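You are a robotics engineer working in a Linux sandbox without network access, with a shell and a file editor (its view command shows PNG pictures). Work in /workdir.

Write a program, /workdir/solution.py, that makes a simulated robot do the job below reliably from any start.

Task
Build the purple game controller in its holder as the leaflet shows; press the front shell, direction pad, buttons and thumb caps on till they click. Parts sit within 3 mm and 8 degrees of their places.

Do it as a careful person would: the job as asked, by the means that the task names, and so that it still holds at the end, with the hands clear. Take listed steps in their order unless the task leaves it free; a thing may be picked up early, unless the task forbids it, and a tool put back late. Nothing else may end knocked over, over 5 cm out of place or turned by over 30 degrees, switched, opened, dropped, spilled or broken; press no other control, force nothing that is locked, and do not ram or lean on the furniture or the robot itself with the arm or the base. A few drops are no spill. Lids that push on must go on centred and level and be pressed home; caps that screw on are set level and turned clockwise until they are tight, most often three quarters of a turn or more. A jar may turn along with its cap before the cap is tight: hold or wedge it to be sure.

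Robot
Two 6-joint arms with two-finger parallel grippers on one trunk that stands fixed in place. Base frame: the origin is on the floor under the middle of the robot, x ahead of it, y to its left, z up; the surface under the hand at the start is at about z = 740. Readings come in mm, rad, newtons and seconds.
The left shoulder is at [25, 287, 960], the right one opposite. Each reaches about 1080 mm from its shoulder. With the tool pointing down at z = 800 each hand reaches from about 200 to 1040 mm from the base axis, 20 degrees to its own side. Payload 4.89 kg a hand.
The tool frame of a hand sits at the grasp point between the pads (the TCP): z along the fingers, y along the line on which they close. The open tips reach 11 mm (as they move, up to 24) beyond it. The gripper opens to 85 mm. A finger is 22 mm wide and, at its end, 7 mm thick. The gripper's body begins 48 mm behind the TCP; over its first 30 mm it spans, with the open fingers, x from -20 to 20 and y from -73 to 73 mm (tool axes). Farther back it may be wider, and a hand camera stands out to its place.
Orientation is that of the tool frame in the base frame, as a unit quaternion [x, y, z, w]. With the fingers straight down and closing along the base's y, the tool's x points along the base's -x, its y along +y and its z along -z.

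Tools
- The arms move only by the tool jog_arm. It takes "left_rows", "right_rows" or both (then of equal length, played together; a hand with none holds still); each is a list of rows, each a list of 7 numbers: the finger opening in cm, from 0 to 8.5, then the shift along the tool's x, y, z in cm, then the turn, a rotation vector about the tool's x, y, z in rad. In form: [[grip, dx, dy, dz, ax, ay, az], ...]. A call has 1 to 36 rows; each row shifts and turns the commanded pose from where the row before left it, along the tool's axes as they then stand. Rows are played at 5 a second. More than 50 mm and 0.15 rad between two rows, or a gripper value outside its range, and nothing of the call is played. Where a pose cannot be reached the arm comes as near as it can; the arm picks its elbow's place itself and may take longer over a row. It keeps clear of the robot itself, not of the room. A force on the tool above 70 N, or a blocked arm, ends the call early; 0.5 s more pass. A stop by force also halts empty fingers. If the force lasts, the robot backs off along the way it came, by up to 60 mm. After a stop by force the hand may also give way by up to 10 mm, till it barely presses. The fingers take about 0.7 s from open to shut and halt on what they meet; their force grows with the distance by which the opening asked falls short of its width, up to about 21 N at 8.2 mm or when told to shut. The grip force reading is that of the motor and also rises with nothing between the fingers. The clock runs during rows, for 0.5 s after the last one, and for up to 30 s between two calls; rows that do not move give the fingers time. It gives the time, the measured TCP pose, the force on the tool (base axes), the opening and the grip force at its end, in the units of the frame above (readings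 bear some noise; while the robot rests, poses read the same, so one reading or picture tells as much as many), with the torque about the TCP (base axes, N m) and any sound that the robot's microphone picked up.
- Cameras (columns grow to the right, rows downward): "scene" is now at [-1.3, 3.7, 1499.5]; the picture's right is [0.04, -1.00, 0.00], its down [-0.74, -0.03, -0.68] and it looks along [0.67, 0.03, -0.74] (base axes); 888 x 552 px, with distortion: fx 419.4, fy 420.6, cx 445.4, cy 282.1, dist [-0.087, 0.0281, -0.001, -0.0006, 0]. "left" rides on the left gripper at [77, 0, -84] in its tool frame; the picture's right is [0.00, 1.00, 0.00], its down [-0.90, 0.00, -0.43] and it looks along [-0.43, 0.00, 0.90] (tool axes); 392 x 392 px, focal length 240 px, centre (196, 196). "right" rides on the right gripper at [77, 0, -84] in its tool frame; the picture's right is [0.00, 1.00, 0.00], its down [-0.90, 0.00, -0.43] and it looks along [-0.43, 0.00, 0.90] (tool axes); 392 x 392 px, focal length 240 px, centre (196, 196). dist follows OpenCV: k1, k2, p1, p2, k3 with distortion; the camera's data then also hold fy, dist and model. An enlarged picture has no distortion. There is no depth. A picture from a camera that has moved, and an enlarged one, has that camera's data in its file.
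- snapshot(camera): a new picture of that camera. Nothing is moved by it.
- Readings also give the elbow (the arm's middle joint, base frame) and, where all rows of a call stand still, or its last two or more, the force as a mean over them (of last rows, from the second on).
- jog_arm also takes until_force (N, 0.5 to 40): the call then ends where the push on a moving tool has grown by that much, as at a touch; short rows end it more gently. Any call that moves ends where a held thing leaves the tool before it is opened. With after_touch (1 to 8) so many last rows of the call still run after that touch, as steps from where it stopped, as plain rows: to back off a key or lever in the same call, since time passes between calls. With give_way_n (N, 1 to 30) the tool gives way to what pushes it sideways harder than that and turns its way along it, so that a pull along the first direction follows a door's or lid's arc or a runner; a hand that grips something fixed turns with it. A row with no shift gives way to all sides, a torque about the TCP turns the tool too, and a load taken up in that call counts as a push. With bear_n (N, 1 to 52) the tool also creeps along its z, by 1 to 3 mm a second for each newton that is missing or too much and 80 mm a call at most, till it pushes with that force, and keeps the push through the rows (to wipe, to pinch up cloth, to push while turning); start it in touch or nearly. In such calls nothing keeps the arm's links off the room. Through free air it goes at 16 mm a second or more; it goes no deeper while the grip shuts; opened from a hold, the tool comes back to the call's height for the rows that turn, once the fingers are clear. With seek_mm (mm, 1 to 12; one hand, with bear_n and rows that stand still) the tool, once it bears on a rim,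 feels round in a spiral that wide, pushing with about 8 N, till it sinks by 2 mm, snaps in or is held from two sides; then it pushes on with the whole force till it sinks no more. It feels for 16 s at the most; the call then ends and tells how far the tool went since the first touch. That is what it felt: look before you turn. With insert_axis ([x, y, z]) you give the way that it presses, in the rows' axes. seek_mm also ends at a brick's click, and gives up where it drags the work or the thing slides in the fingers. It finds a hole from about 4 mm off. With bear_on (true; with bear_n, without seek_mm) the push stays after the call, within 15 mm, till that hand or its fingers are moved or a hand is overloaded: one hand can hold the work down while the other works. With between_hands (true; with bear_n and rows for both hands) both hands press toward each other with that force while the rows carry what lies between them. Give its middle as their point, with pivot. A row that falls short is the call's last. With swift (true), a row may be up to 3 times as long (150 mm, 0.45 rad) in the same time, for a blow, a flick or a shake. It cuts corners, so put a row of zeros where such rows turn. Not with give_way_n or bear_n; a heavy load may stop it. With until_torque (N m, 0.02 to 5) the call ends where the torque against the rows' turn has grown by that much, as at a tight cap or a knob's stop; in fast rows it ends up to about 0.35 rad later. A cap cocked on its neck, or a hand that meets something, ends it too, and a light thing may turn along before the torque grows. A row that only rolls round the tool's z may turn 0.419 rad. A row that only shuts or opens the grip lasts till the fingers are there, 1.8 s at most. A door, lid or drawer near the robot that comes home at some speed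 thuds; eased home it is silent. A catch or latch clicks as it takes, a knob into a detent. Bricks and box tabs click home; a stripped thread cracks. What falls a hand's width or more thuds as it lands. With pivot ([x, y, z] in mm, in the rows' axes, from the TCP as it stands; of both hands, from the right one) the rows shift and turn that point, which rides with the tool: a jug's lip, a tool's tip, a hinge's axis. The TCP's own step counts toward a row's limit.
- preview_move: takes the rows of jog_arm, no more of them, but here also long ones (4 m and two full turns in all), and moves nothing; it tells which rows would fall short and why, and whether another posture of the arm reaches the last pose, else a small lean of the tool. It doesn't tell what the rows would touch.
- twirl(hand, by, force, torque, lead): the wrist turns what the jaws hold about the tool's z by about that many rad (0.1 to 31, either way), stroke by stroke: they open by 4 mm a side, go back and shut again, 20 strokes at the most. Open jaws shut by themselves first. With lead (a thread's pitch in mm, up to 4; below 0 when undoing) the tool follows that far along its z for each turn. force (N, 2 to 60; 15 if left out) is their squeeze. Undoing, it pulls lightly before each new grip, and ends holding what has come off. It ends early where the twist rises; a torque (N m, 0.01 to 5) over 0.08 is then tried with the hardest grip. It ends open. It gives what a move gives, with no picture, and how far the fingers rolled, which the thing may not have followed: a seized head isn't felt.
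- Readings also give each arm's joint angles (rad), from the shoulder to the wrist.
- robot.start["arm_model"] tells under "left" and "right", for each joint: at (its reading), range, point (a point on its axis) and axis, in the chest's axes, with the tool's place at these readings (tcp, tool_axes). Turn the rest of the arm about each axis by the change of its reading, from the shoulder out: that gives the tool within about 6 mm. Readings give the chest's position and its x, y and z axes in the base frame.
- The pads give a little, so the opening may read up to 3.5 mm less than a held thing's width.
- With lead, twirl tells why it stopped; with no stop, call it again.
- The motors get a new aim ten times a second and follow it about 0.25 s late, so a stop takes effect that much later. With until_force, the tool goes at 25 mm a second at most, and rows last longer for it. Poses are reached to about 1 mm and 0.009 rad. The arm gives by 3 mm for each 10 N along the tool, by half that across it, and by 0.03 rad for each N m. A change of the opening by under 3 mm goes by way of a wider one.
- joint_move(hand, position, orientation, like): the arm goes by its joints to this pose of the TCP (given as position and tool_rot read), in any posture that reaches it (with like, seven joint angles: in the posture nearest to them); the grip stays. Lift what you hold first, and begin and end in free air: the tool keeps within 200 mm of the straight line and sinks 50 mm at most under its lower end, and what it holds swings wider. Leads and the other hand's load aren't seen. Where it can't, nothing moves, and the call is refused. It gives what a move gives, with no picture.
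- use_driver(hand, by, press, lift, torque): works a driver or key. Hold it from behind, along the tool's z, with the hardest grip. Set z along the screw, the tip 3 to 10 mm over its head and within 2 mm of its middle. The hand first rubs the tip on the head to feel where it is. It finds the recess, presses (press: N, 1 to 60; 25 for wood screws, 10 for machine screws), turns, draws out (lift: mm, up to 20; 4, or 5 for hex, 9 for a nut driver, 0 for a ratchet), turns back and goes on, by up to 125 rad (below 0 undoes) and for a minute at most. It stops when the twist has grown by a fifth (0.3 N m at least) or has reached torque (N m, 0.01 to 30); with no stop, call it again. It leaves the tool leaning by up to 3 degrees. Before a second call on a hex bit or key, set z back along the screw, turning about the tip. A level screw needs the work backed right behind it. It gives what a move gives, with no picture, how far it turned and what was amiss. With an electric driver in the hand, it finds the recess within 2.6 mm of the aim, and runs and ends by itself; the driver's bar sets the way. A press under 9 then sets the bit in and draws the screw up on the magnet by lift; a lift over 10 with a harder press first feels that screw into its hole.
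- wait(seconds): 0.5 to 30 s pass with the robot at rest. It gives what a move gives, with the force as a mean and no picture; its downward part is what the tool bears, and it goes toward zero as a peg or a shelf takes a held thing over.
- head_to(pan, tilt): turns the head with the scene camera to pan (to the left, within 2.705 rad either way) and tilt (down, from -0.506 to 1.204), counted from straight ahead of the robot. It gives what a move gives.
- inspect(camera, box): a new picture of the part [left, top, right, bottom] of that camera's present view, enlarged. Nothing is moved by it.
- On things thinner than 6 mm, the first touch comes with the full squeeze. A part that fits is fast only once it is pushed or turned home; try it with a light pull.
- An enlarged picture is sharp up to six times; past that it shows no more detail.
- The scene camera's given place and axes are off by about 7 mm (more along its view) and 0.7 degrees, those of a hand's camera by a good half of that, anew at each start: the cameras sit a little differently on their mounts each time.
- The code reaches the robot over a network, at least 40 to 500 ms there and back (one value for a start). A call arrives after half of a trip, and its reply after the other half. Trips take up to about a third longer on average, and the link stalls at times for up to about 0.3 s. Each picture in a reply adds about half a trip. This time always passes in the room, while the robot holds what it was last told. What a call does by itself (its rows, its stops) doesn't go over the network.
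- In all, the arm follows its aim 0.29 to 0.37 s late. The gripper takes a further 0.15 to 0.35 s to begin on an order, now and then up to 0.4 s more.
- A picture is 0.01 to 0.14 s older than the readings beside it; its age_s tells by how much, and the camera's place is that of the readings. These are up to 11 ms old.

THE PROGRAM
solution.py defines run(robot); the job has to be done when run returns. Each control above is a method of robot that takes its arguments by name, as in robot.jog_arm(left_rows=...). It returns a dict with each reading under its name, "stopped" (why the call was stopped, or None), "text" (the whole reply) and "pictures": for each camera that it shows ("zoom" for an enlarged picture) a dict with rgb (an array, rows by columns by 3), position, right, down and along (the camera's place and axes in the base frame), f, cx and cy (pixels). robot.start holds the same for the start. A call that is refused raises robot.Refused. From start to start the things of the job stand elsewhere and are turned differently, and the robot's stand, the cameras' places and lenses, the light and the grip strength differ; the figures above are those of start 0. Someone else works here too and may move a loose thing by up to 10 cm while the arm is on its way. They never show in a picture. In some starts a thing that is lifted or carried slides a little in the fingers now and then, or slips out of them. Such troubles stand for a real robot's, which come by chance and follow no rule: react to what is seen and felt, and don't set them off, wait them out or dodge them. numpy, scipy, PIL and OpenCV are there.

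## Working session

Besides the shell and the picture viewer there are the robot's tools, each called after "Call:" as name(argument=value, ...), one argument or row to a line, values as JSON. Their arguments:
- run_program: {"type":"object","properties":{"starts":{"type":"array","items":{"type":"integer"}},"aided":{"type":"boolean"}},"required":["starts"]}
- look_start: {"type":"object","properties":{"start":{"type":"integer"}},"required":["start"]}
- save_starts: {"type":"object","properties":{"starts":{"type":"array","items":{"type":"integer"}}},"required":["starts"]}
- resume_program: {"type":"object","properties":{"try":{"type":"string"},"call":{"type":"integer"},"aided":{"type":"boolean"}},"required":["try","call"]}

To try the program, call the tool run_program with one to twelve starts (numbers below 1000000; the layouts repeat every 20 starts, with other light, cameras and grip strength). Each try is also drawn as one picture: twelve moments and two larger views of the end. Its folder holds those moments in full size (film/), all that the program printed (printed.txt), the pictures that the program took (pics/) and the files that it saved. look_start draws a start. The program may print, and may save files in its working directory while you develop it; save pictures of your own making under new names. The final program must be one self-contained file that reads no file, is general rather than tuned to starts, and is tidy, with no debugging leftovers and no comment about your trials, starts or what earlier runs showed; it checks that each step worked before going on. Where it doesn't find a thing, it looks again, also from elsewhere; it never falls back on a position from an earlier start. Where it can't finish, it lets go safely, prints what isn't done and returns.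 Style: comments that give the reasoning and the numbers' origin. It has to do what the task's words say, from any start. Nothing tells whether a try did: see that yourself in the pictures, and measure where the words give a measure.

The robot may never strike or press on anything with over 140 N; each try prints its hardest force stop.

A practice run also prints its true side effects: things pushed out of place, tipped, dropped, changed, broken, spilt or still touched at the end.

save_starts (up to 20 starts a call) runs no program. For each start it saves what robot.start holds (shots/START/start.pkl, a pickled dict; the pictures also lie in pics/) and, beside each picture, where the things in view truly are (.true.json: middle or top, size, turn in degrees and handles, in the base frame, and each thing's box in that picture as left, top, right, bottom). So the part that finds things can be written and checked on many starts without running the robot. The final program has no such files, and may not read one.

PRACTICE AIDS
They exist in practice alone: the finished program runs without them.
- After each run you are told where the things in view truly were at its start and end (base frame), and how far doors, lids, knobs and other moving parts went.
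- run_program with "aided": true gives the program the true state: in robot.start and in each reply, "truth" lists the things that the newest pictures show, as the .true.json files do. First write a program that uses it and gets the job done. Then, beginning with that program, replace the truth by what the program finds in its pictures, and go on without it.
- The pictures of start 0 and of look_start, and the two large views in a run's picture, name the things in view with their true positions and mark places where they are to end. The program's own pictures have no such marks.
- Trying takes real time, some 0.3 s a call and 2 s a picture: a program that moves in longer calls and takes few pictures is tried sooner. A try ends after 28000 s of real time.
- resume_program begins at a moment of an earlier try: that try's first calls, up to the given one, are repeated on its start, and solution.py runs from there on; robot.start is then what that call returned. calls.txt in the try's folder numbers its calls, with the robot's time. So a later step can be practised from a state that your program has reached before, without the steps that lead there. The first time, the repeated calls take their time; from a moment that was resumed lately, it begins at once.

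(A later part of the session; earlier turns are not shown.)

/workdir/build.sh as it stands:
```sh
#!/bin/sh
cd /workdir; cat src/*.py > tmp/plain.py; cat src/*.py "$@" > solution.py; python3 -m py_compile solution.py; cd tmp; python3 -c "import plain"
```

```bash
cd /workdir && cat src/e_calib.py src/f_survey.py src/g_parts.py
```

```text
# -------------------------------------------------------------------------------------- calibration

def finger_shape(opening):
    """The fingers' outline as the hand camera sees it, in the tool frame: the rounded lower corner
    and the outer side of each pad, and the rib behind it."""
    edges, end = [], fingertip(opening) - 3.75
    for side in (-1, 1):
        for a, b, out in (((11.35, 1.5, end), (11.35, 5.5, end), UP),
                          ((11.35, 6.55, end - 5.5), (11.35, 6.55, end - 1), (0, side, 0)),
                          ((7.85, 13.25, end - 24), (7.85, 13.25, end - 11), (0, side, 0))):
            a, b = ((np.add(point, (0, opening / 2, 0))) * (1, side, 1) for point in (a, b))
            edges.append(samples(between(a, b, length(b - a) / 8), unit(b - a), out, -UP, -UP, True, ANY))
    return Shape(np.concatenate(edges), circle(20), 0, 2 * np.pi)


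def calibrate(views, holder, fingers):
    """Finds how a hand camera sits on its mount: the one error with which the holder lies in the
    same place in all views and the fingers where they must be. Gives that error and the holder's
    pose. Unknowns: the camera's 6, the holder's 6, and for each view a shift and a swelling of the
    outline, which stand for the readings' noise of 0.1 mm and for the blur."""
    error, size = np.eye(4), 12 + 4 * (len(views) + 1)
    slack = np.r_[[4] * 3, [0.008] * 3, 50, 50, 0.3, 0.002, 0.002, 0.5, [0.1] * (size - 12)]
    sights = [(view, HOLDER, locate(view, HOLDER, turned(holder, HOLDER, 9 * DEG), 30)) for view in views]
    hand, tool, fingers = finger_shape(fingers.opening), fingers.tool, replace(fingers, tool=None)
    sights.append((fingers, hand, locate(fingers, hand, [tool @ shift(z=z) for z in range(-9, 10, 3)], 14)))
    total = np.zeros(size)
    for span in (None, None, 1.2, 0.8, 0.6, 0.6):
        rows, offsets, trusts = [], [], []
        for k, (view, shape, alone) in enumerate(sights):
            pose = view.camera @ inverse(view.camera @ error) @ (holder if shape is HOLDER else tool)
            if span:
                at, across, offset, trust = match_edges(view, shape, pose, span)
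            else:                    # at first the edges are found from each view's own fit
                own = fit([view], shape, alone.pose, ON_TABLE + (0, 0, 5, 0, 0, 0), reach=2.5).pose
                seen, across, offset, trust = match_edges(view, shape, own, 1.0)
                at = apply(pose @ inverse(own), seen)
                offset = offset + ((seen - at) * across).sum(1)
            terms = np.zeros((len(at), size))
            terms[:, :6] = -motion_terms(at, across, view.camera)
            terms[:, 6:12] = motion_terms(at, across, pose) * (shape is HOLDER)
            terms[:, 12 + 4 * k:16 + 4 * k] = np.c_[across, np.ones(len(at))]
            rows.append(terms), offsets.append(offset), trusts.append(trust)
        terms, offset, trust = map(np.concatenate, (rows, offsets, trusts))
        step = np.zeros(size)
        for scale in (50, 1, 0.4, 0.2, 0.2):
            weights = trust / (1 + ((offset - terms @ step) / scale) ** 2) / 0.3 ** 2
            step = np.linalg.solve((terms.T * weights) @ terms + np.diag(slack ** -2.0),
                                   (terms.T * weights) @ offset - total / slack ** 2)
        total[:12] += step[:12]
        error = error @ shift(*step[:3]) @ turn(*step[3:6])
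        holder = holder @ shift(*step[6:9]) @ turn(*step[9:12])
    support = min(np.mean(trust * (abs(offset - terms @ step) < 0.4))
                  for terms, offset, trust in zip(rows, offsets, trusts))
    return error, Fit(holder, float(support))


def calibrate_hand(arm, holder):
    """Shows a hand camera the holder from five sides, heights and leans; gives the holder's pose."""
    plane, views, fingers = arm.posture(holder @ DOWN)[0], [], None
    arm.opening = 20
    for yaw, distance, lean, aside in ((-30, 340, 0, 0.3), (-110, 225, 0, 0), (0, 215, 0.3, 0),
                                       (40, 150, 0, 0), (110, 225, 0, 0)):
        goal = facing(apply(holder, LEDGE * UP), plane + arm.sign * yaw * DEG, lean, distance, aside)
        inward = unit((arm.base - goal[:3, 3]) * (1, 1, 0))
        arm.travel(next(filter(arm.reaches, (shift(*inward * k) @ goal for k in range(0, 200, 10))), goal))
        if not views:                # the head camera may be 6 cm off, so the first look is wide
            fingers = arm.look(apply(arm.pose, (11, 0, 10)), 55)
            holder = locate(arm.look(holder[:3, 3], 340), HOLDER, turned(holder, HOLDER, 9 * DEG), 75).pose
        views.append(arm.look(apply(holder, LEDGE * UP), 200))
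    error, found = calibrate(views, holder, fingers)
    if found.support < 0.5:
        raise Trouble(f"the {arm.side} hand's pictures of the holder do not agree")
    arm.camera_error = arm.camera_error @ error
    return found.pose


# ---------------------------------------------------------------------------------- the whole table

NEAR, FAR, LEFT = 320, 1060, 510         # the stretch of the table that the arms can work on
# Each colour as log(red / green), log(blue / green) and log(brightness), less those of the table
# top around it. That takes out the cast of the light and of the camera.
COLOURS = {"table": (0, 0, -0.1), "grey": (0.11, 0.06, -0.1), "white": (0.12, 0.08, 0.35),
           "black": (0.11, 0.11, -0.75), "blue": (-0.45, 0.67, -0.4), "green": (-0.38, -0.33, -0.6),
           "purple": (0.4, 0.7, -0.35), "orange": (0.69, -0.76, -0.27), "teal": (-0.93, 0.05, -0.32),
           "pink": (0.55, 0.27, 0.2), "yellow": (0.27, -1.05, -0.12), "wood": (0.5, -0.35, -0.3),
           "red": (1.3, 0.05, -0.6)}


def pictures_from_head(link):
    """Nine enlarged pictures that cover the table at about half a millimetre a pixel."""
    def view_of(picture):
        return View(picture["rgb"], camera_pose(picture), picture["f"], (picture["cx"], picture["cy"]))

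    wide, tiles = view_of(link("snapshot", camera="scene")["pictures"]["scene"]), []
    xs, ys = np.linspace(NEAR, FAR, 4), np.linspace(-LEFT, LEFT, 4)
    for i, j in itertools.product(range(3), range(3)):
        corners = wide.project(list(itertools.product(xs[i:i + 2], ys[j:j + 2], [TABLE])))
        box = [int(edge) for edge in (*corners.min(0) - 4, *corners.max(0) + 4)]
        tiles.append(view_of(link("inspect", camera="scene", box=box)["pictures"]["zoom"]))
    return tiles


def pictures_from_hand(arm):
    """The same from a hand that is held high, with its camera looking straight down."""
    below = np.array([640, arm.sign * 130, TABLE])
    arm.opening = 85
    arm.travel(facing(below, 0, 25.5 * DEG, 480))
    return [arm.look(below + (x, y, 0), 290) for x, y in itertools.product((-250, 0, 250), repeat=2)]


def stitch(tiles):
    """One picture from the same eye whose plane is the table top, at two pixels a millimetre."""
    eye = tiles[0].eye
    plan = View(None, frame(eye, np.array([[0, -1, 0], [-1, 0, 0], [0, 0, -1]])),
                2 * (eye[2] - TABLE), (2 * (LEFT - eye[1]), 2 * (FAR - eye[0])))
    square, total = np.c_[rectangle(100, 100, 700), [TABLE] * 4], 0
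    for tile in tiles:               # their exposures differ, so they are faded into each other
        weight = np.minimum(ndimage.distance_transform_cdt(np.pad(np.ones(tile.rgb.shape[:2])[2:, 2:], 1)), 40)
        mapping = cv2.getPerspectiveTransform(*(np.float32(view.project(square)) for view in (tile, plan)))
        total += cv2.warpPerspective(np.float32(np.dstack([tile.rgb * weight[..., None], weight])),
                                     mapping, (4 * LEFT, 2 * (FAR - NEAR)))
    return replace(plan, rgb=total[..., :3] / np.maximum(total[..., 3:], 1e-3))


def blur(image, sigma):
    return cv2.GaussianBlur(np.float32(image), (0, 0), sigma)


class Survey:
    """Maps of the table with cells of 1 mm: the colour of each cell and whether it is bare."""

    def __init__(self, tiles, correction=np.eye(4)):
        self.view = stitch([replace(tile, camera=correction @ tile.camera) for tile in tiles])
        logs = np.log(cv2.resize(self.view.rgb, None, fx=0.5, fy=0.5, interpolation=cv2.INTER_AREA) + 8)
        tones = blur(logs @ np.array([[1, -1, 0], [0, -1, 1], [1 / 3] * 3]).T, 0.7)
        # The table top fills most of the middle of the map. Its local tone is the mean over 12 cm.
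        shown, middle = logs.max(-1) > np.log(9), np.s_[200:, 200:-200]
        tones -= np.median(tones[middle][shown[middle]], axis=0)
        plain = np.float32(shown & (length(tones[..., :2]) < 0.08))[..., None]
        tones -= cv2.blur(tones * plain, (120, 120)) / (cv2.blur(plain, (120, 120))[..., None] + 0.01)
        self.tones = tones
        self.colours = np.argmin([length((tones - tone) * (1, 1, 0.3)) for tone in COLOURS.values()], axis=0)
        self.colours[~shown] = -1
        edges = np.hypot(*np.gradient(tones[..., 2])) > 0.045
        things = ndimage.binary_opening(edges | (length(tones[..., :2]) > 0.09))
        # A motor's side mirrors the table: only gaps over 9 mm count as bare.
        gaps = cv2.morphologyEx(np.uint8(shown & ~things), cv2.MORPH_OPEN,
                                cv2.getStructuringElement(cv2.MORPH_ELLIPSE, (9, 9)))
        regions = ndimage.label(gaps)[0]
        self.bare = regions == np.bincount(regions[regions > 0]).argmax()
        hull = cv2.convexHull(cv2.findNonZero(np.uint8(self.bare)))
        self.top = cv2.fillConvexPoly(np.zeros_like(gaps), hull, 1) > 0
        # The leaflets take up over half of the table's width; this is the x at which they stand.
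        self.back = FAR - np.percentile(self.bare.argmax(0)[self.bare.any(0)], 70)

    def cells(self, points):
        columns, rows = np.round(self.view.project(points) / 2).astype(int).T
        return np.clip(rows, 0, self.bare.shape[0] - 1), np.clip(columns, 0, self.bare.shape[1] - 1)

    def coloured(self, names):
        return np.isin(self.colours, [list(COLOURS).index(name) for name in names.split()]) & ~self.bare

    def silhouette(self, shape, pose, margin):
        mask = np.zeros(self.bare.shape, np.uint8)
        for z in np.linspace(0, shape.height, 8):
            rows, columns = self.cells(apply(pose, np.c_[shape.outline, np.full(len(shape.outline), z)]))
            cv2.fillPoly(mask, [np.int32(np.c_[columns, rows])], 1)
            cv2.polylines(mask, [np.int32(np.c_[columns, rows])], True, 1, 2 * margin + 1)
        return mask > 0

    def erase(self, shape, pose):
        """Takes a part off the map, with the 6 mm of shade round it."""
        self.bare |= self.silhouette(shape, pose, 6)

    def room(self, points):
        """How far the table is bare round the feet of these points; below 0 within a thing."""
        outside, inside = (cv2.distanceTransform(np.uint8(mask), cv2.DIST_L2, 5)
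                           for mask in (self.bare, ~self.bare))
        feet = np.reshape(points, (-1, 3)) * (1, 1, 0) + TABLE * UP
        return (outside - inside)[self.cells(feet)].reshape(np.shape(points)[:-1])

    def peaks(self, score, shape, spacing, least):
        """The places of a part's middle at which the score peaks, the highest first."""
        peaks = (score == ndimage.maximum_filter(score, int(spacing))) & (score > least)
        rows, columns = np.nonzero(np.pad(peaks[5:-5, 5:-5], 5))
        best = np.argsort(-score[rows, columns])
        return self.view.on_level(2 * np.c_[columns[best], rows[best]], TABLE + shape.height / 2)

    def spots(self, shape, allowed):
        """The places on the table where there is much of the part's colour."""
        mask, size = self.coloured(shape.patches[0][0]) & self.top & allowed, min(0.6 * shape.radius, 30)
        return self.peaks(blur(mask, size) - blur(mask, 2 * size) / 2, shape, 3 * size, 0.07)

    def lone_spots(self, shape, allowed):
        """The places where a blob of the part's colour and size stands out next to bare table,
        unlike the drawings on a leaflet and the things on other furniture."""
        mask, size = self.coloured(shape.patches[0][0]) & allowed, min(0.7 * shape.radius, 25)
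        mask = cv2.morphologyEx(np.uint8(mask), cv2.MORPH_CLOSE, np.ones((int(shape.height) | 1, 1)))
        score = blur(mask, size) - 1.25 * blur(mask, 2 * size)       # a straight border gives none
        spots = self.peaks(score, shape, 3 * size, 0.04)
        return spots[self.room(spots) > -0.7 * shape.radius - 10]

    def likeness(self, shape, pose):
        """From 0 to 1: has the map the part's colours there, and bare table all round it?"""
        colours = np.mean([self.coloured(names)[self.cells(apply(pose, points))].mean()
                           for names, points in shape.patches])
        ring = self.silhouette(shape, pose, 7) & ~self.silhouette(shape, pose, 4)
        return np.sqrt(colours) * (1 + self.bare[ring].mean()) / 2

    def find(self, shape, allowed=True):
        """Fits of a part that lies right side up on the table, the best first."""
        fits = []
        for spot in self.lone_spots(shape, allowed)[:14] - shape.middle:
            one = locate(self.view, shape, turned(shift(*spot), shape), 10 + 0.6 * shape.radius)
            if shape in (BOARD, FRONT) and one.support < 0.75 and len(fits) < 2:
                one = best_of([one, locate_propped([self.view], shape, one.pose, ASLANT)])
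            fits.append(Fit(one.pose, one.support * self.likeness(shape, one.pose)))
        return sorted(fits, key=lambda one: -one.support)


# ------------------------------------------------------------------------------ the leaflet's steps

@dataclass(eq=False)
class Part:
    """A part and how it is handled. Heights are those of its underside over the table, as felt."""
    name: str
    shape: Shape
    place: tuple             # in the holder's frame
    width: float             # between the fingers
    tips: float              # how far the fingertips stay above its underside
    angles: tuple            # the turns of the hand at which it can be gripped
    entry: float             # the height at which it meets the rim of its place, if it misses
    inside: float            # at this height it is surely in
    release: float           # how deep the fingers can take it
    seated: float
    middle: tuple = (0, 0)   # where it is gripped and pressed
    forces: tuple = ()       # tried in turn till it clicks
    pose: np.ndarray = None  # where it was last seen or put
    top: tuple = (0, 0, 1)   # where its top pointed then
    blocked: list = field(default_factory=list)      # tool poses that the hand could not get to
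    missed: int = 0          # searches of the whole table that did not find it
    felt: bool = False       # the fingertips have borne on it in its place
    clicks: int = 0
    done: bool = False

    @property
    def centre(self):
        return apply(self.pose, self.shape.middle)

    def seats(self):
        """Its poses in the holder's frame that all look as in the leaflet."""
        return [shift(*self.place, self.seated) @ turn(z=angle)
                for angle in np.arange(0, 6.2, self.shape.period or 15 * DEG)]


def leaflet():
    """Steps 2 to 8; the back shell of step 1 lies in the holder already.

    A press far from the middle of the front shell levers it off again, from about 0.9 N m on. The
    outermost button is 66 mm out, so the forces for pad and buttons stay under 13 N. Seated buttons
    stand 4 mm proud; a new one is let go half-way in, before the fingers meet its neighbours."""
    round_ = tuple(range(0, 360, 15))
    steps = [Part(f"{side} motor", MOTOR, place, 21.6, 13.8, round_, 21.5, 17.5, 13, 10)
             for side, place in zip(("left", "right"), MOTOR_RINGS)]
    # The battery is held by its ends, since beside it the shell's lip leaves the fingers no room;
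    # the board is held across its two stick housings, the front shell across its waist.
    steps += [Part("battery", BATTERY, (0, 18.35), 44, 4.5, (90, -90), 13, 10.8, 8, 8),
              Part("board", BOARD, (0, 18), 59.5, 6, (90, -90), 26, 21.7, 18, 18.7, (0, -11.4)),
              Part("front shell", FRONT, (0, 0), 58, 3, (0, 180), 27, 25.2, 23, 22.9, (0, 18),
                   forces=(3, 7, 12, 20, 30)),
              Part("direction pad", PAD, PAD_HOLE, 28, 8, (0, 90, 180, 270), 39, 36.5, 32.5, 29,
                   forces=(2, 5, 8, 11))]
    steps += [Part(f"{colour} button", BUTTONS[colour], place, 12, 8.8, round_, 39, 37, 34.8, 29,
                   forces=(2, 5, 8, 11)) for colour, place in BUTTON_HOLES.items()]
    steps += [Part(f"{side} thumb cap", CAP, place, 18.6, 12.5, round_, 39, 36.5, 35, 32.5,
                   forces=(3, 7, 12, 18, 26)) for side, place in zip(("left", "right"), STICK_HOLES)]
    return steps


# ------------------------------------------------------------------------------------------- grasps

@dataclass(eq=False)
class Grasp:
    part: Part
    held: np.ndarray         # the part's pose in the tool frame
    width: float
    lean: float = None       # for a fallen part: how the tool leans when it puts it down again

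    @property
    def tool(self):
        return self.part.pose @ inverse(self.held)

    @property
    def opening(self):
        """5 mm to spare on each side, or half of that once the fingers have been in the way."""
        return self.width + (5 if self.part.blocked else 10)


def grasps_for(part):
    """The usual grasps of an upright part; the others if it has fallen over or was hard to get at."""
    fallen = tilt(part.pose) > (35 if part.shape.large else 12) * DEG
    if not fallen:
        above = shift(*part.middle, part.tips + fingertip(part.width))
        for angle in part.angles:
            yield Grasp(part, inverse(above @ turn(z=angle * DEG) @ DOWN), part.width)
    if fallen or part.blocked and not part.shape.large:
        yield from righting_grasps(part, fallen * tilt(part.pose))


def righting_grasps(part, by):
    """A fallen part is gripped with the hand leaning toward its top, and put down with the hand
    leaning the other way. At 33 degrees to the camera's side and 47 to the other, the hand still
    clears the loose parts; the part tips over the last 10 degrees by itself. One that is upside down
    needs two such turns. Where there is no room to lean, it is first carried to a bare spot."""
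    points, axes, depth = apply(part.pose, part.shape.edges["at"]), part.pose[:3, :3], 2
    sides = [(np.cos(angle), np.sin(angle), 0)
             for angle in np.linspace(0, 2 * np.pi, 2 * len(part.angles), endpoint=False)]
    sides = np.array(sides + [UP, -UP]) @ axes.T
    leans = np.array([(0, 0), (47, -33), (-33, 47)]) * min(by / 80, DEG)
    for side in sides[abs(sides[:, 2]) < abs(sides[:, 2]).min() + 0.1]:
        level = upright(part.centre, np.arctan2(-side[0], side[1]))
        width = np.ptp(points @ level[:3, 1])
        for before, after in np.unique(leans, axis=0):
            # The pads reach `depth` past a point half-way to the part's near end, so that the far
            # end can touch the table later. Their lower corner stays 1 mm above what it lies on.
            tool = level @ turn(y=before)
            near_end = -axes[:, 2] * np.clip(2.5 * axes[:, 2] @ tool[:3, 2], -1, 1)
            tool = shift(*near_end * part.shape.height / 4) @ tool
            room = tool[2, 3] - points[:, 2].min() - 1 - depth * np.cos(before)
            corner = np.sign(before) * (11 - np.clip(room / max(abs(np.sin(before)), 0.01), 3, 16))
            for along in [corner] if before else (0, -6.5, 6.5):     # off centre to pass neighbours
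                held = inverse(tool @ shift(along, 0, depth - fingertip(width))) @ part.pose
                gain = tilt(part.pose) - tilt(DOWN @ turn(y=after) @ held)
                if width < 70 and gain > 0.8 * abs(after - before) - 0.01:
                    yield Grasp(part, held, width, after)


def hand_outline(opening):
    """Points on the outside of the hand, in the tool frame: pads, ribs, knuckles, body, wrist, camera."""
    tip, half = fingertip(opening), opening / 2
    corners = np.array([(11, half, tip), (11, half + 7, tip), (11, half + 14, tip - 8),
                        (11, half + 14, tip - 34), (19, half + 28, tip - 38), (20, 73, -48),
                        (20, 73, -75), (60, 40, -85), (60, 40, -120), (50, 50, -380)])
    levels = np.vstack([np.linspace(a, b, 3, endpoint=False) for a, b in zip(corners, corners[1:])])
    points = [(x * k, y * side, z) for x, y, z in levels for k in (-1, -0.5, 0, 0.5, 1) for side in (-1, 1)]
    return np.array(points + [(100, y, -80) for y in (-20, 0, 20)])
```

```bash
cd /workdir && cat src/h_bench.py
```

```text
# ---------------------------------------------------------------------------- where the things are

STEEP = 1.7      # the leaflets lean back by 30 degrees, so they rise by this much for each mm
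# A true fit has a support of 0.7 to 0.95, less if the part is half hidden; a false one, up to 0.45.
SURE, LIKELY, DOUBTFUL = 0.66, 0.52, 0.43


class Bench:
    """Knows where the holder and the parts are, and looks again where it does not."""

    def __init__(self, robot):
        self.link = Link(robot)
        self.arms = [Arm(self.link, side) for side in ("left", "right")]
        self.arm = self.arms[0]      # the one at work; the other is parked
        self.parts = leaflet()
        self.tumbled = set()         # the kinds of parts of which one may not be right side up
        self.holder = None
        self.correction = np.eye(4)  # of the head camera's pose
        self.survey = self.first_survey = None

    def use(self, arm):
        if arm is not self.arm:
            self.arm.park()
        self.arm = arm
        return arm

    def get_bearings(self):
        """Finds the holder, calibrates both hand cameras on it, and by it the head camera."""
        for arm in self.arms:
            arm.park()
        self.link("head_to", pan=0.0, tilt=0.85)
        tiles = pictures_from_head(self.link)
        survey = Survey(tiles)
        seen = best_of(survey.find(HOLDER))
        for arm in self.arms:
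            if seen.support < 0.25:
                seen = best_of(Survey(pictures_from_hand(self.use(arm))).find(HOLDER))
        if seen.support < 0.25:
            raise Trouble("the holder with the back shell is not in sight")
        self.holder = seen.pose
        for arm in reversed(self.arms):
            self.holder = calibrate_hand(self.use(arm), self.holder)
        seen = locate(survey.view, HOLDER, turned(self.holder, HOLDER, 5 * DEG), 70)
        seen = fit([survey.view], HOLDER, seen.pose, np.array([20, 20, 10, 0.008, 0.008, 0.1]), reach=3)
        self.correction = self.holder @ inverse(seen.pose)
        self.survey = self.first_survey = Survey(tiles, self.correction)
        self.take_stock(self.survey)
        return True

    def over_holder(self, points):
        return (abs(apply(inverse(self.holder), points)[..., :2] - (0, 2.8)) < (100, 66)).all(-1)

    def relief(self):
        """How high the work in the holder stands, in cells of 1 mm round its middle. All walls are
        made 1.5 mm thicker and given a slope of 4 to 1, so that being near one counts too."""
        fitted = [(part.shape.outline + part.place, part.seated + part.shape.height, cv2.FILLED)
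                  for part in self.parts if part.done]
        heights = np.zeros((140, 200), np.float32)
        for outline, height, thickness in sorted(HOLDER_WALLS + fitted, key=lambda wall: wall[1]):
            cv2.drawContours(heights, [np.int32(outline + (100, 70))], 0, height, thickness)
        cone = -4 * np.maximum(np.hypot(*np.mgrid[-10:11, -10:11]) - 1.5, 0)
        return ndimage.grey_dilation(heights, structure=cone)

    def clearance(self, tools, openings):
        """How near the hand comes to other things at each of the poses. Loose parts are at most
        26 high; taller things are taken to rise as the leaflets do."""
        points = np.array([apply(tool, hand_outline(opening)) for tool, opening in zip(tools, openings)])
        heights = points[..., 2] - TABLE
        rooms = self.survey.room(points) + np.maximum(heights - 26, 0) / STEEP
        over = self.over_holder(points)
        columns, rows = np.int32(apply(inverse(self.holder), points[over])[:, :2] + (100, 70)).T
        rooms[over] = heights[over] - self.relief()[rows, columns] + 2
        return rooms.min(1)

    def take_stock(self, survey):
        """Gives each loose part its place. The better of two fits on one spot has it. Of two like
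        parts the earlier counts as missing, so that a fallen one is sought before work goes on."""
        loose = [part for part in reversed(self.parts) if not part.done]
        taken = survey.silhouette(HOLDER, self.holder, 0)
        fits = [(one, shape) for shape in {part.shape for part in loose}
                for one in survey.find(shape, ~taken)]
        for part in loose:
            part.pose = None
        for one, shape in sorted(fits, key=lambda pair: -pair[0].support):
            part = next((part for part in loose if part.shape is shape and part.pose is None), None)
            if part and one.support > 0.2 and not taken[survey.cells(apply(one.pose, shape.middle))]:
                part.pose = one.pose
                taken |= survey.silhouette(shape, one.pose, 2)

    def look_over_table(self, arm):
        """A new survey with that arm's camera, or with the head's if no arm is given."""
        if arm:
            survey = Survey(pictures_from_hand(self.use(arm)))
        else:
            self.arm.park()
            survey = self.survey = Survey(pictures_from_head(self.link), self.correction)
        self.take_stock(survey)
        return survey

    def others(self, part):
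        return [other for other in self.parts if other is not part and other.pose is not None]

    def suspects(self, survey, part):
        """Where a fallen part may be: at blobs of its colour that no other part explains, first at
        those that were not there in the beginning. For each it gives places of the part's middle
        along the line of sight, since on the holder it may lie at any height."""
        shape, free = part.shape, np.ones_like(survey.bare)
        for other in self.others(part):
            if not other.shape.large:
                free &= ~survey.silhouette(other.shape, other.pose, 1)
        if survey is self.survey:
            new = length(blur(survey.tones - self.first_survey.tones, 1)) > 0.13
            new = blur(new, 2.5) > 0.7               # a thing that was only nudged leaves thin fringes
        else:
            new = survey.silhouette(HOLDER, self.holder, 10)
        count = 1 + part.missed
        spots = [*survey.spots(shape, free & new)[:6 * count],
                 *survey.lone_spots(shape, free)[:2 * count]]
        for k, spot in enumerate(spots):
            if all(length(spot - other) > 9 for other in spots[:k]):
                pixel = survey.view.project(spot)
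                ray = np.array([survey.view.on_level(pixel, TABLE + z) for z in (20, 32, 45)])
                yield np.vstack([spot, ray[self.over_holder(ray)]])

    def measure(self, part, grasp):
        """A close look from above the grasp: someone may have moved the part meanwhile."""
        shape = part.shape
        self.arm.opening = grasp.opening
        self.arm.travel(at_height(grasp.tool, max(part.pose[2, 3] + 60, TABLE + 72)))
        view = self.arm.look(part.centre, 2 * shape.radius + 30)
        level = shift(*part.pose[:2, 3], TABLE)
        seen = locate(view, shape, turned(level, shape), 10 + shape.radius / 4)
        if shape.large:
            propped = locate_propped([view], shape, part.pose)
            if propped.support > seen.support + 0.1 or propped.pose[2, 3] > TABLE + 2:
                seen = best_of([seen, propped])
        if seen.support > SURE:
            part.pose = seen.pose
            return True
        return seen.support > SURE / 2 and self.examine(part, [apply(seen.pose, shape.middle)])

    def viewpoints(self, arm, point, leans):
        """The poses from which a hand can look at a point and stay 10 mm short of the leaflets' plane."""
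        hand = hand_outline(85)
        for yaw, lean, distance in itertools.product(range(-120, 121, 15), leans, (175, 240, 320)):
            pose = facing(point, yaw * DEG, lean * DEG, distance)
            x, _, z = apply(pose, hand).T
            if arm.reaches(pose) and max(x - (z - TABLE) / STEEP) < self.survey.back - 10:
                yield pose

    def look_from(self, point, size, leans, merit):
        """A picture from the near and clear viewpoint whose line of sight has the most merit."""
        arm, poses = self.arm, list(self.viewpoints(self.arm, point, leans))
        if not poses:
            raise Trouble("it lies out of reach")
        merits = [merit((pose @ MOUNT)[:3, 2]) - length((pose @ MOUNT)[:3, 3] - point) / 400
                  - abs(heading(pose @ DOWN)) / 20 + min(room - 5, 0) / 10
                  for pose, room in zip(poses, self.clearance(poses, [85] * len(poses)))]
        arm.opening = 85
        arm.travel(poses[np.argmax(merits)])
        return arm.look(point, size)

    def look_round(self, shape, middles):
        """Finds a part, however it lies, from two pictures taken from different sides. A third
        one, as square to its axis as can be, shows which end is the top."""
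        point = np.mean(middles, axis=0)
        size = 2 * shape.radius + 45 + length(middles[-1] - middles[0])
        first = self.look_from(point, size, [0], lambda sight: -abs(sight[1] + 0.28))
        views = [first, self.look_from(point, size, [0],
                                       lambda sight: min(length(sight - first.camera[:3, 2]), 0.55))]
        if shape.large:
            flat = best_of(locate(first, shape, turned(shift(*middle - shape.middle), shape), 45)
                           for middle in middles)
            seen = locate_propped(views, shape, flat.pose)
        else:
            seen = locate_fallen(views, shape, middles)
            if seen.support > DOUBTFUL:
                axis, point = seen.pose[:3, 2], apply(seen.pose, shape.middle)
                views.append(self.look_from(point, 2 * shape.radius + 25, [0, -25],
                                            lambda sight: -abs(sight @ axis) - sight[2] / 5))
                seen = either_end_up(views, shape, seen.pose)
        return seen

    def examine(self, part, middles):
        """Looks for a part with its middle near one of these points; tells whether it is there."""
        shape, point = part.shape, np.mean(middles, axis=0)
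        arms = [arm for arm in self.arms if list(self.viewpoints(arm, point, [0]))]
        if not arms:
            return False
        self.use(max(arms, key=lambda arm: arm.sign * point[1] + 150 * (arm is self.arm)))
        seen = self.look_round(shape, middles)
        if DOUBTFUL < seen.support < SURE:           # it may have rolled between the pictures
            seen = self.look_round(shape, [apply(seen.pose, shape.middle)])
        pose, point = seen.pose, apply(seen.pose, shape.middle)
        # With all attitudes to choose from, a false fit gets up to 0.53; that is a last resort.
        taken = any(length(point - other.centre) < 7 for other in self.others(part) if not other.shape.large)
        if taken or seen.support < 0.59 - 0.04 * part.missed:
            return False
        if shape in REVERSIBLE and pose[:3, 2] @ part.top < -0.7:    # here memory is the better guide
            pose = end_for_end(pose, shape)
        if tilt(pose) < 5 * DEG and not shape.large:
            pose = shift(*point - shape.middle) @ turn(z=heading(pose))
        part.pose, part.top = pose, pose[:3, 2]
        return True
```

```bash
cd /workdir && cat src/i_job.py
```

```text
# ------------------------------------------------------------------------------------------ the job

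TRIES = 16       # for each part; turning one over takes two or three of them
# Where a part that met a rim is offered next, in the tool's axes. The places have 0.5 mm of play,
# and the camera is least sure along the tool's x, the way it looks.
SECOND_TRIES = [(0.6, 0), (-0.6, 0), (0, 0.7), (0, -0.7), (1.2, 0), (-1.2, 0),
                (0.8, 0.8), (-0.8, -0.8), (0.8, -0.8), (-0.8, 0.8)]


class Job(Bench):
    def __init__(self, robot):
        super().__init__(robot)
        self.front = next(part for part in self.parts if part.shape is FRONT)
        self.grasp = None
        self.dropped = False         # something has fallen since the motors were last looked at

    # ------------------------------------------------------------------------------------- finding

    def find(self, part):
        """Looks where the part was last seen, then over the table with one camera after another."""
        if part.pose is not None and not self.uncover(part) and self.confirm(part):
            return True
        for arm in (None, *self.arms):
            survey = self.look_over_table(arm)
            if self.uncover(part):
                survey = self.look_over_table(arm)
            if self.confirm(part) or any(self.examine(part, middles)
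                                         for middles in self.suspects(survey, part)):
                return True
        part.pose, part.missed = None, part.missed + 1
        if part.missed > 2:
            raise Hopeless(f"{part.name}: nowhere to be seen")
        return False

    def confirm(self, part):
        """Goes to where a part should lie and measures it; tells whether it is there."""
        if part.pose is None:
            return False
        if part.shape in self.tumbled or self.over_holder(part.centre):
            return self.examine(part, [part.centre])
        arm, grasp = self.plan(part)
        return arm is not None and self.use(arm) and self.measure(part, grasp)

    def uncover(self, part):
        """Lays the board or the front shell aside if it lies on something that may be this part."""
        for cover in self.others(part):
            if cover.shape.radius > max(50, part.shape.radius) and not cover.done:
                under = self.survey.silhouette(cover.shape, cover.pose, 0)
                if part.pose is None:
                    suspect = part.shape not in self.tumbled
                else:
                    suspect = under[self.survey.cells(part.pose[:3, 3])]
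                if suspect and self.confirm(cover) and cover.pose[2, 3] > TABLE + 2:
                    self.pick(cover)
                    self.set_down()
                    return True
        return False

    # ------------------------------------------------------------------- picking up and putting down

    def seat_for(self, arm, grasp):
        """The seat that this arm reaches with this grasp and the least turn, if there is one."""
        def tool(seat):
            return self.holder @ seat @ inverse(grasp.held)

        seats = [seat for seat in grasp.part.seats() if grasp.lean is None and arm.reaches(tool(seat))]
        return min(seats, key=lambda seat: abs(heading(tool(seat) @ DOWN)), default=None)

    def plan(self, part, loyalty=1):
        """Chooses arm and grasp: above all with room for the fingers, then one that gets the part
        to its seat or rights it, then the arm that is at work already, with little turning."""
        self.survey.erase(part.shape, part.pose)
        grasps, options = list(grasps_for(part)), []
        if not grasps:
            return None, None
        rooms = self.clearance([grasp.tool for grasp in grasps], [grasp.opening for grasp in grasps])
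        for grasp, room in zip(grasps, rooms):
            tool = grasp.tool
            merit = 2 * min(room - 2, 0) + min(room, 8) / 4 - abs(heading(tool @ DOWN)) / 2
            merit -= abs(apply(grasp.held, part.shape.middle)[0]) / 4 * (grasp.lean == 0)
            merit -= 20 * sum(apart(tool, tried) < 8 and abs(tool[:3, 1] @ tried[:3, 1]) > 0.92
                              for tried in part.blocked)
            for arm in filter(lambda arm: arm.reaches(tool), self.arms):
                useful = bool(grasp.lean) or self.seat_for(arm, grasp) is not None
                options.append((merit + 5 * useful + loyalty * (arm is self.arm)
                                + min(arm.sign * tool[1, 3] + 100, 0) / 50, arm, grasp))
        return max(options, key=lambda option: option[0], default=(0, None, None))[1:]

    def pick(self, part):
        arm, grasp = self.plan(part, loyalty=4)      # the hand that has measured it knows it best
        if arm is None:
            raise Trouble("no hand can grip it as it lies")
        goal = grasp.tool
        near = goal @ shift(z=-max(part.shape.height - part.tips, 15 * (grasp.lean is not None)) - 12)
        self.use(arm).opening = grasp.opening
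        if apart(arm.pose, goal) > 25:
            arm.travel(at_height(near, CRUISE))
        arm.move(at_height(near, max(arm.pose[2, 3], near[2, 3])), near)
        part.blocked.append(goal)
        try:
            arm.lower(goal @ shift(z=-1))
        except Touch:                # beside a part in a hollow the tips stop early; 3 mm of it will do
            top = apply(part.pose, part.shape.edges["at"])[:, 2].max()
            tips = apply(arm.pose, fingertip(arm.opening) * UP)[2]
            if tips > top - 3 or not self.over_holder(part.centre):
                raise
            goal = arm.pose @ shift(z=-1)
        arm.trim(goal)
        held = inverse(arm.pose) @ part.pose
        grasp.held = shift(y=grasp.held[1, 3] - held[1, 3]) @ held       # the fingers centre it
        arm.grip(max(grasp.width - 12, 0))
        self.check_grasp(grasp, within=3)
        part.blocked.pop()
        self.grasp, part.pose, part.felt = grasp, None, False
        arm.move(shift(z=16) @ arm.pose, step=4)     # slowly, as it may have lain on something

    def check_grasp(self, grasp, within):
        """Measures the part between the fingers; it may have slid or slipped out."""
        arm, shape = self.arm, grasp.part.shape
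        if abs(arm.width - grasp.width) > 3:
            raise Trouble(f"the fingers stand at {arm.width:.1f} mm, not at its {grasp.width:.1f} mm")
        if grasp.lean is not None:
            return
        view = arm.look(apply(arm.pose @ grasp.held, shape.middle), 2 * shape.radius + 20)
        guess = view.tool @ grasp.held
        seen = fit([view], shape, guess, IN_FINGERS, view.tool)
        if shape.large:              # it is wide enough to show its swing on the pads to 0.3 degrees
            swung = fit([view], shape, guess, SWUNG, view.tool, reach=2.5)
            seen = swung if tilt(inverse(guess) @ swung.pose) > 2.5 * DEG else seen
        slide = inverse(guess) @ seen.pose
        if seen.support < 0.33 or length(slide[:3, 3]) + 20 * tilt(slide) > within:
            raise Trouble("it does not sit in the fingers as it should")
        grasp.held = grasp.held @ slide

    def set_down(self):
        """Puts the held part on a new, bare spot that both arms reach, turned as in the leaflet."""
        arm, grasp, shape = self.arm, self.grasp, self.grasp.part.shape
        spots = np.array(list(itertools.product(range(420, 760, 20), range(-200, 201, 20), [TABLE])))
        merits = (np.minimum(self.survey.room(spots) - shape.radius, 45)
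                  + np.minimum(length((spots - arm.pose[:3, 3])[:, :2]) - 2 * shape.radius, 0)
                  - length(spots - self.holder[:3, 3]) / 30)
        leaning = DOWN @ turn(y=grasp.lean or 0)
        points = np.vstack([apply(grasp.held, shape.edges["at"]), hand_outline(grasp.width)])
        leaning = shift(*-apply(leaning @ grasp.held, shape.middle)[:2],
                        -apply(leaning, points)[:, 2].min()) @ leaning
        choices = list(itertools.product(np.argsort(-merits)[:12], np.arange(-180, 180, 15) * DEG))
        tools = [shift(*spots[k]) @ turn(z=yaw) @ leaning for k, yaw in choices]
        rooms = self.clearance(tools, [grasp.opening] * len(tools))
        keyed = grasp.lean is None and shape.period > np.pi
        goal = tools[np.argmax([100 * arm.reaches(tool) + merits[k] / 4 + min(room, 15) - abs(yaw)
                                - 3 * keyed * abs(heading(inverse(self.holder) @ tool @ grasp.held))
                                for (k, yaw), tool, room in zip(choices, tools, rooms)])]
        arm.travel(shift(z=40) @ goal, step=25)
        with suppress(Touch):
            arm.lower(shift(z=5) @ goal)
            arm.move(shift(z=-3) @ goal, step=1, until_force=3)
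        if arm.pose[2, 3] > goal[2, 3] + 12:
            self.survey.bare &= ~self.survey.silhouette(shape, goal @ grasp.held, 30)
            raise Trouble("the spot to put it down on is no longer bare")
        self.release()
        arm.rise()
        self.survey.bare &= ~self.survey.silhouette(shape, grasp.part.pose, 0)

    def release(self):
        part, pose = self.grasp.part, self.arm.pose @ self.grasp.held
        if self.grasp.lean is not None:
            self.tumbled.add(part.shape)
        part.pose, part.top, self.grasp = pose, pose[:3, 2], None
        self.arm.grip(self.arm.width + 7)

    def let_go(self):
        """Frees and raises the hand; what it still holds goes back on the table."""
        arm = self.arm
        if self.grasp and arm.width > arm.opening + 3:
            self.set_down()
        elif self.grasp:
            self.tumbled.add(self.grasp.part.shape)
            self.grasp, self.dropped = None, True
            self.link("wait", seconds=3)             # what has fallen may still be rolling
        if arm.pose[2, 3] < CRUISE - 5:
            if arm.width > 3:
                arm.grip(min(max(arm.opening, arm.width + 4), 85))
            arm.rise()

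    # ------------------------------------------------------------------------------------- fitting

    def check_holder(self, point=LEDGE * UP, size=200):
        """The controller has some play between the holder's pegs, so it is measured anew. A large
        part in the fingers hides too much of it; then the last measure stands."""
        shape, raised = (FRONT, self.front.seats()[0]) if self.front.done else (HOLDER, np.eye(4))
        view, pose = self.arm.look(apply(self.holder, point), size), self.holder @ raised
        seen = fit([view], shape, pose, np.array([1, 1, 1e-3, 1e-5, 1e-5, 0.005]), reach=2)
        if seen.support < SURE:      # something may have pushed it
            pushed = locate(view, shape, turned(pose, shape, 9 * DEG), 7)
            seen = pushed if pushed.support > seen.support + 0.1 else seen
        if seen.support > DOUBTFUL:
            self.holder = seen.pose @ inverse(raised)

    def insert(self, part, seat):
        arm, grasp = self.arm, self.grasp

        def height():
            return (arm.pose @ grasp.held)[2, 3] - TABLE

        arm.travel(at_height(self.holder @ seat @ inverse(grasp.held), CRUISE), step=25)
        self.check_grasp(grasp, within=0.9)
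        if self.front.done:
            self.check_holder((*part.place, part.entry), 90)
        else:
            self.check_holder()
        above = at_height(self.holder @ seat, TABLE + part.entry + 3.5) @ inverse(grasp.held)
        arm.move(at_height(above, arm.pose[2, 3]), shift(z=18) @ above)
        arm.lower(shift(z=2) @ above)
        for offset in [(0, 0)] + SECOND_TRIES:
            arm.aim(above @ shift(*offset), apply(grasp.held, (*part.middle, 0)))
            arm.bear(3, depth=height() - part.release)
            if part.inside < height() < part.entry - 0.5:
                arm.bear(4, depth=height() - part.release)
            if height() < part.inside:
                self.release()
                arm.rise()
                return
            arm.trim(at_height(arm.pose, above[2, 3]))
            self.check_grasp(grasp, within=1.2)
        self.tumbled.add(part.shape)
        self.set_down()
        arm.travel(upright((*self.holder[:2, 3], CRUISE), 0))
        self.check_holder()
        raise Trouble("it does not sink into its place")

    def askew(self, part):
        """How far a part is turned from the nearest of its seats."""
        period = part.shape.period
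        return wrap(heading(inverse(self.holder) @ part.pose), period) if period else 0.0

    def sunk(self, part):
        """Whether it lies in its place, well within the 3 mm and 8 degrees that are allowed. Only a
        motor can be turned there."""
        off = inverse(self.holder @ part.seats()[0]) @ part.pose
        askew = 0 if part.shape is MOTOR else abs(self.askew(part))
        return length(off[:3, 3]) < 2 and max(askew, tilt(off)) < 5 * DEG

    def check_seated(self, part):
        arm, seat = self.arm, part.seats()[0]
        if apart(arm.pose, self.holder @ seat) > 25:
            arm.travel(upright((*(self.holder @ seat)[:2, 3], CRUISE), 0))
        self.check_holder()
        pose = self.holder @ seat
        view = arm.look(apply(pose, part.shape.middle), 2 * part.shape.radius + 25)
        seen = locate(view, part.shape, turned(pose, part.shape), 4)
        part.pose = seen.pose if seen.support > LIKELY else pose
        if seen.support < LIKELY or not self.sunk(part):
            raise Trouble("it does not sit in its place")

    def straighten(self, part):
        """Turns a motor that has twisted as it dropped into its ring. The shell's lip keeps the
        fingers to the top 2 mm of its can; that is enough to turn it."""
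        arm, askew = self.arm, np.clip(self.askew(part), -1.6, 1.6)
        goal = upright((*part.pose[:2, 3], TABLE + LIP + fingertip(part.width)), askew / 2)
        arm.opening = part.width + 7
        arm.travel(shift(z=20) @ goal)
        arm.lower(shift(z=2) @ goal)
        arm.trim(goal)
        arm.grip(part.width - 12)
        arm.trim(arm.pose @ turn(z=askew))
        arm.grip(part.width + 7)
        arm.rise()

    def lay_straight(self, part):
        for _ in range(4):
            self.check_seated(part)
            if abs(self.askew(part)) < 4.5 * DEG or part.shape is not MOTOR:
                return
            self.straighten(part)
        raise Trouble("it cannot be turned straight")

    def check_motors(self):
        """A part that fell may have turned one, and under the front shell that cannot be put right."""
        if self.over_holder(apply(self.front.pose, FRONT.edges["at"])).any():
            self.pick(self.front)
            self.set_down()
        self.dropped = False
        for part in self.parts:
            if part.shape is MOTOR:
                self.lay_straight(part)

    def press(self, part, known_clicks=0):
        """Presses with the shut fingertips, harder step by step, and tells whether the part has
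        clicked. The height at which they bear tells whether it is down."""
        arm, self.link.part = self.arm, part
        top = apply(self.holder @ part.seats()[0], (*part.middle, part.shape.height))
        yaw = np.clip(heading(arm.pose @ DOWN), -1.6, 1.6)
        # On the shell the fingers stand crosswise: lengthwise they would wedge between the caps.
        if part is self.front:
            top = apply(self.holder, (0, 12, top[2] - TABLE))
            yaw += wrap(heading(self.holder) - yaw, np.pi)
        above = upright(top + (fingertip(0) + 6) * UP, yaw)
        arm.rise()
        arm.opening = 0
        arm.travel(at_height(above, TABLE + 92))
        arm.grip(0)
        arm.lower(above)
        arm.trim(above)
        for number, force in enumerate(part.forces):
            arm.bear(force, depth=0 if number else 6, hold=5)
            proud = arm.pose[2, 3] - fingertip(0) - top[2]
            if number and part.clicks > known_clicks or not -3 < proud < 4.5:
                break
        arm.rise()
        part.felt = -2 < proud < 2.4
        if not part.felt:
            raise Trouble(f"the fingertips bear {proud:+.1f} mm from where its top should be")
        return part.clicks > known_clicks

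    def press_home(self, part):
        """Upside down, the pad or a button sinks in just as well but never clicks; it is taken out."""
        if not self.press(part):
            if part.shape in REVERSIBLE and not self.link.pops:
                part.pose = end_for_end(self.holder @ part.seats()[0], part.shape)
                self.pick(part)
                self.set_down()
            raise Trouble("it has not clicked")

    def mend(self):
        """After a pop, presses on what may have come off till something clicks again: first on
        the front shell, then on the other parts, the latest first. Tells whether all is fast."""
        if self.link.pops:
            fixed = [part for part in self.parts if part.clicks and part.forces]
            any(self.press(part, part.clicks) for part in fixed[:1] + fixed[:0:-1])
            self.link.pops -= 1
        return not self.link.pops

    def fit_part(self, part):
        """One try. What has clicked is never pulled at. What is nowhere to be seen may have dropped
        into its place; the check at the end tells."""
        if not self.mend():
            return False
        self.link.part = part
        if not (part.clicks or part.felt) and self.find(part) and not self.sunk(part):
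            if part is self.front and self.dropped:
                self.check_motors()
                return False
            self.pick(part)
            seat = self.seat_for(self.arm, self.grasp)
            if seat is None:         # it had fallen over, or this arm cannot take it there
                self.set_down()
                return False
            self.insert(part, seat)
        if part.forces:
            self.press_home(part)
        else:
            self.lay_straight(part)
        part.pose, part.done = self.holder @ part.seats()[0], True
        return True

    def persist(self, name, step, *arguments):
        """Tries a step till it has worked. A picture that shows nothing of use makes the sums fail;
        that too is worth another try."""
        for _ in range(TRIES):
            try:
                self.let_go()
                if step(*arguments):
                    print(f"{name}: done")
                    return
            except (Trouble, ValueError, IndexError, cv2.error) as trouble:
                print(f"{name}: {trouble}")
        raise Hopeless(f"{name}: not done in {TRIES} tries")

    def build(self):
        self.persist("finding the holder", self.get_bearings)
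        for part in self.parts:
            self.persist(part.name, self.fit_part, part)
        self.persist("making sure that nothing has come off", self.mend)

    def withdraw(self):
        self.arm.park()
        return True


def run(robot):
    job = Job(robot)
    try:
        job.build()
    except Hopeless as reason:
        print(f"Stopped. {reason}.")
        print("Not fitted:", ", ".join(part.name for part in job.parts if not part.done) or "nothing")
    finally:
        with suppress(Hopeless):
            job.persist("taking the hands away", job.withdraw)
```

```bash
cd /workdir && cat dev/slip.py && cat dev/debug.py && ./build.sh dev/debug.py dev/slip.py && awk 'length>105{print FILENAME":"FNR": "length}' src/*.py
```

```text
# ---- SLIP INJECTION (practice only)
SLIP_P=0.35; SLIP_ONLY=None; SLIP_WHERE=(0.15,1.0)
_rng=[None]; _dropped=set(); _TR=[None]
def _truth(j,tag,part):
    T=j.link('snapshot',camera='scene').get('truth')
    if T is None: return
    T=T['things'] if isinstance(T,dict) else T
    key={'battery':'battery','board':'stick board'}.get(part.name) or part.name.replace('left ','').replace('right ','').replace(' button',' face button')
    _log('TRUTH',tag,[(t['centre'],t['yaw'],t['tilt']) for t in T if key in t['name']])
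_insert=Job.insert
def _slipping(self,part,seat):
    if _rng[0] is None: _rng[0]=np.random.default_rng(int(abs(self.link.robot.start['left_position'][0]*10+self.link.robot.start['right_force'][0]*1e5)))
    rng=_rng[0]; arm=self.arm
    first=part not in _dropped; _dropped.add(part)
    if first and rng.random()<SLIP_P and (not SLIP_ONLY or any(k in part.name for k in SLIP_ONLY)):
        poses=[arm.pose]
        for g in (at_height(arm.pose,CRUISE),at_height(self.holder@seat@inverse(self.grasp.held),CRUISE)): poses+=arm.way(poses[-1],g,25)
        rows=[np.r_[o[:3,3],rotvec(o)] for o in (inverse(a)@b for a,b in zip(poses,poses[1:]))]
        k=int(rng.uniform(*SLIP_WHERE)*len(rows)); n=len(rows); rows=(rows+[STILL]*4)[:k+4]
        R=[[float(v) for v in ((arm.opening if i<k else min(self.grasp.width+9,85))/10,*r[:3]/10,*r[3:])] for i,r in enumerate(rows)]
        for f in range(0,len(R),36): self.link('jog_arm',**{f'{arm.side}_rows':R[f:f+36]})
        arm.grip(arm.opening)
        raise Trouble(f'INJECTED slip at row {k}/{n}')
    return _insert(self,part,seat)
Job.insert=_slipping
_wrap(Bench,'look_over_table',lambda s,r,arm: arm is None and _truth(s,'survey',s.link.part))
_persist=Job.persist
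def _goon(self,name,step,*a):
    try: _persist(self,name,step,*a)
    except Hopeless as h:
        print('FAILED',h)
        if not (a and self.front.done): raise
        self.parts=[p for p in self.parts if p is not a[0]]
Job.persist=_goon


# ---- DEBUG (development only)
import pickle, sys, time
np.set_printoptions(suppress=True,precision=2,linewidth=170)
def desc(p): return f"{p[:3,3].round(2)} yaw {heading(p)/DEG:.1f} tilt {tilt(p)/DEG:.1f}"
_J=[]; _N=[0]
def _log(*a): print(f"[{_N[0]} {_J[0].link.readings.get('clock')}]",*a,file=_F,flush=True)
_F=open('log.txt','w')
_print=print
def print(*a,**k):
    if 'file' not in k: _log('>>>',*a)
    _print(*a,**k)
def _over(v,shape,pose,tag):
    im=np.array(v.rgb,np.uint8); at,ac,off,tr=match_edges(v,shape,pose,.4)
    for q,o,t in zip(v.project(at),off,tr): cv2.circle(im,(int(q[0]*16),int(q[1]*16)),14,(0,255,255) if t>.5 and abs(o)<.35 else (255,0,0),-1,cv2.LINE_AA,4)
    cv2.imwrite(f'o{_N[0]:03d}_{tag}.jpg',im[::-1,::-1,::-1])
def _wrap(cls,name,after=None,before=None):
    f=getattr(cls,name)
    def g(self,*a,**k):
        if before: before(self,*a,**k)
        r=f(self,*a,**k)
        if after: after(self,r,*a,**k)
        return r
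    setattr(cls,name,g)
def _count(self,r,c,**k):
    _N[0]+=1
    if 'short' in r.get('text','') or 'reach' in r.get('text',''): _log('TEXT',r['text'][:300].replace('\n',' | '))
    if r.get('heard'): _log('HEARD',r['heard'])
    if r.get('stopped'): _log('STOP',r['stopped'][:70],_J[0].arm.pose[:3,3])
_wrap(Bench,'__init__',lambda s,r,*a:_J.append(s)); _wrap(Link,'__call__',_count)
_V=open('views.pkl','wb')
def _keep(s,v,*a): pickle.dump(dict(v.__dict__,n=_N[0],holder=_J[0].holder,held=_J[0].grasp and _J[0].grasp.held),_V); _V.flush()
_wrap(Arm,'look',_keep)
def _watch(name):
    f=globals()[name]
    def g(views,shape,guess,*a,**k):
        r=f(views,shape,guess,*a,**k); fr=sys._getframe(1); who=fr.f_code.co_name
        v=views[-1] if isinstance(views,list) else views
        if isinstance(fr.f_locals.get('self'),Job) and v.tool is not None:
            if who=='check_grasp': who+=str(int(fr.f_locals['within']))
            who=who.replace('look_round','examine')
            if who in('measure','examine'): _log(who,name,f'{r.support:.2f}',desc(r.pose))
            else:
                g0=guess[len(guess)//2] if isinstance(guess,list) else guess
                _log(who,name,f'{r.support:.2f}','d(tool)',(r.pose[:3,3]-g0[:3,3])@v.tool[:3,:3],(rotvec(r.pose@inverse(g0))@v.tool[:3,:3]/DEG).round(1))
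            if r.support>0: _over(v,shape,r.pose,who+'_'+name)
        return r
    globals()[name]=g
for _n in ('fit','locate','locate_propped','locate_fallen','either_end_up'): _watch(_n)
def _stock(s,r,sv,*a):
    im=cv2.resize(sv.view.rgb,None,fx=.5,fy=.5,interpolation=cv2.INTER_AREA).astype('u1')
    for p in s.parts:
        if p.pose is not None and not p.done:
            r_,c_=sv.cells(p.pose[:3,3]); cv2.putText(im,p.name,(int(c_),int(r_)),0,.4,(255,255,0)); cv2.circle(im,(int(c_),int(r_)),2,(255,0,0),-1)
    cv2.imwrite(f'o{_N[0]:03d}_survey.jpg',im[:,:,::-1]); _log('stock',{p.name:None if p.pose is None else tuple(int(x) for x in p.pose[:2,3]) for p in s.parts if not p.done})
    pickle.dump(dict(holder=s.holder,correction=s.correction,err=[a.camera_error for a in s.arms],offset=[a.offset for a in s.arms]),open('cal.pkl','wb'))
_wrap(Bench,'take_stock',_stock)
_wrap(Job,'plan',lambda s,r,p,**k:r[0] and _log('plan',p.name,r[0].side,f'yaw {heading(r[1].tool@DOWN)/DEG:.0f} room',s.clearance([r[1].tool],[r[1].opening]),'' if r[1].lean is None else f'RIGHTING {r[1].lean/DEG:.0f} w {r[1].width:.1f}'))
_wrap(Job,'release',before=lambda s:_log('release',desc(s.arm.pose@s.grasp.held),s.arm.reading('force')))
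def _bear(a,r,force,**k):
    j=_J[0]; _log('bear',force,desc(inverse(j.holder)@a.pose@(j.grasp.held if j.grasp else shift(z=fingertip(0))@DOWN)),a.reading('force'))
_wrap(Arm,'bear',_bear)
_cal=calibrate
def calibrate(*a):
    e,h=_cal(*a); _log('calib',desc(h.pose),f'{h.support:.2f}',e[:3,3]); return e,h
src/b_shapes.py:143: 106
src/c_vision.py:54: 110
src/c_vision.py:97: 107
src/e_calib.py:12: 106
src/e_calib.py:23: 106
src/e_calib.py:25: 108
src/e_calib.py:65: 107
src/e_calib.py:68: 107
src/f_survey.py:42: 111
src/f_survey.py:43: 107
src/f_survey.py:66: 109
src/g_parts.py:119: 106
src/g_parts.py:125: 108
src/h_bench.py:143: 106
src/h_bench.py:196: 109
```

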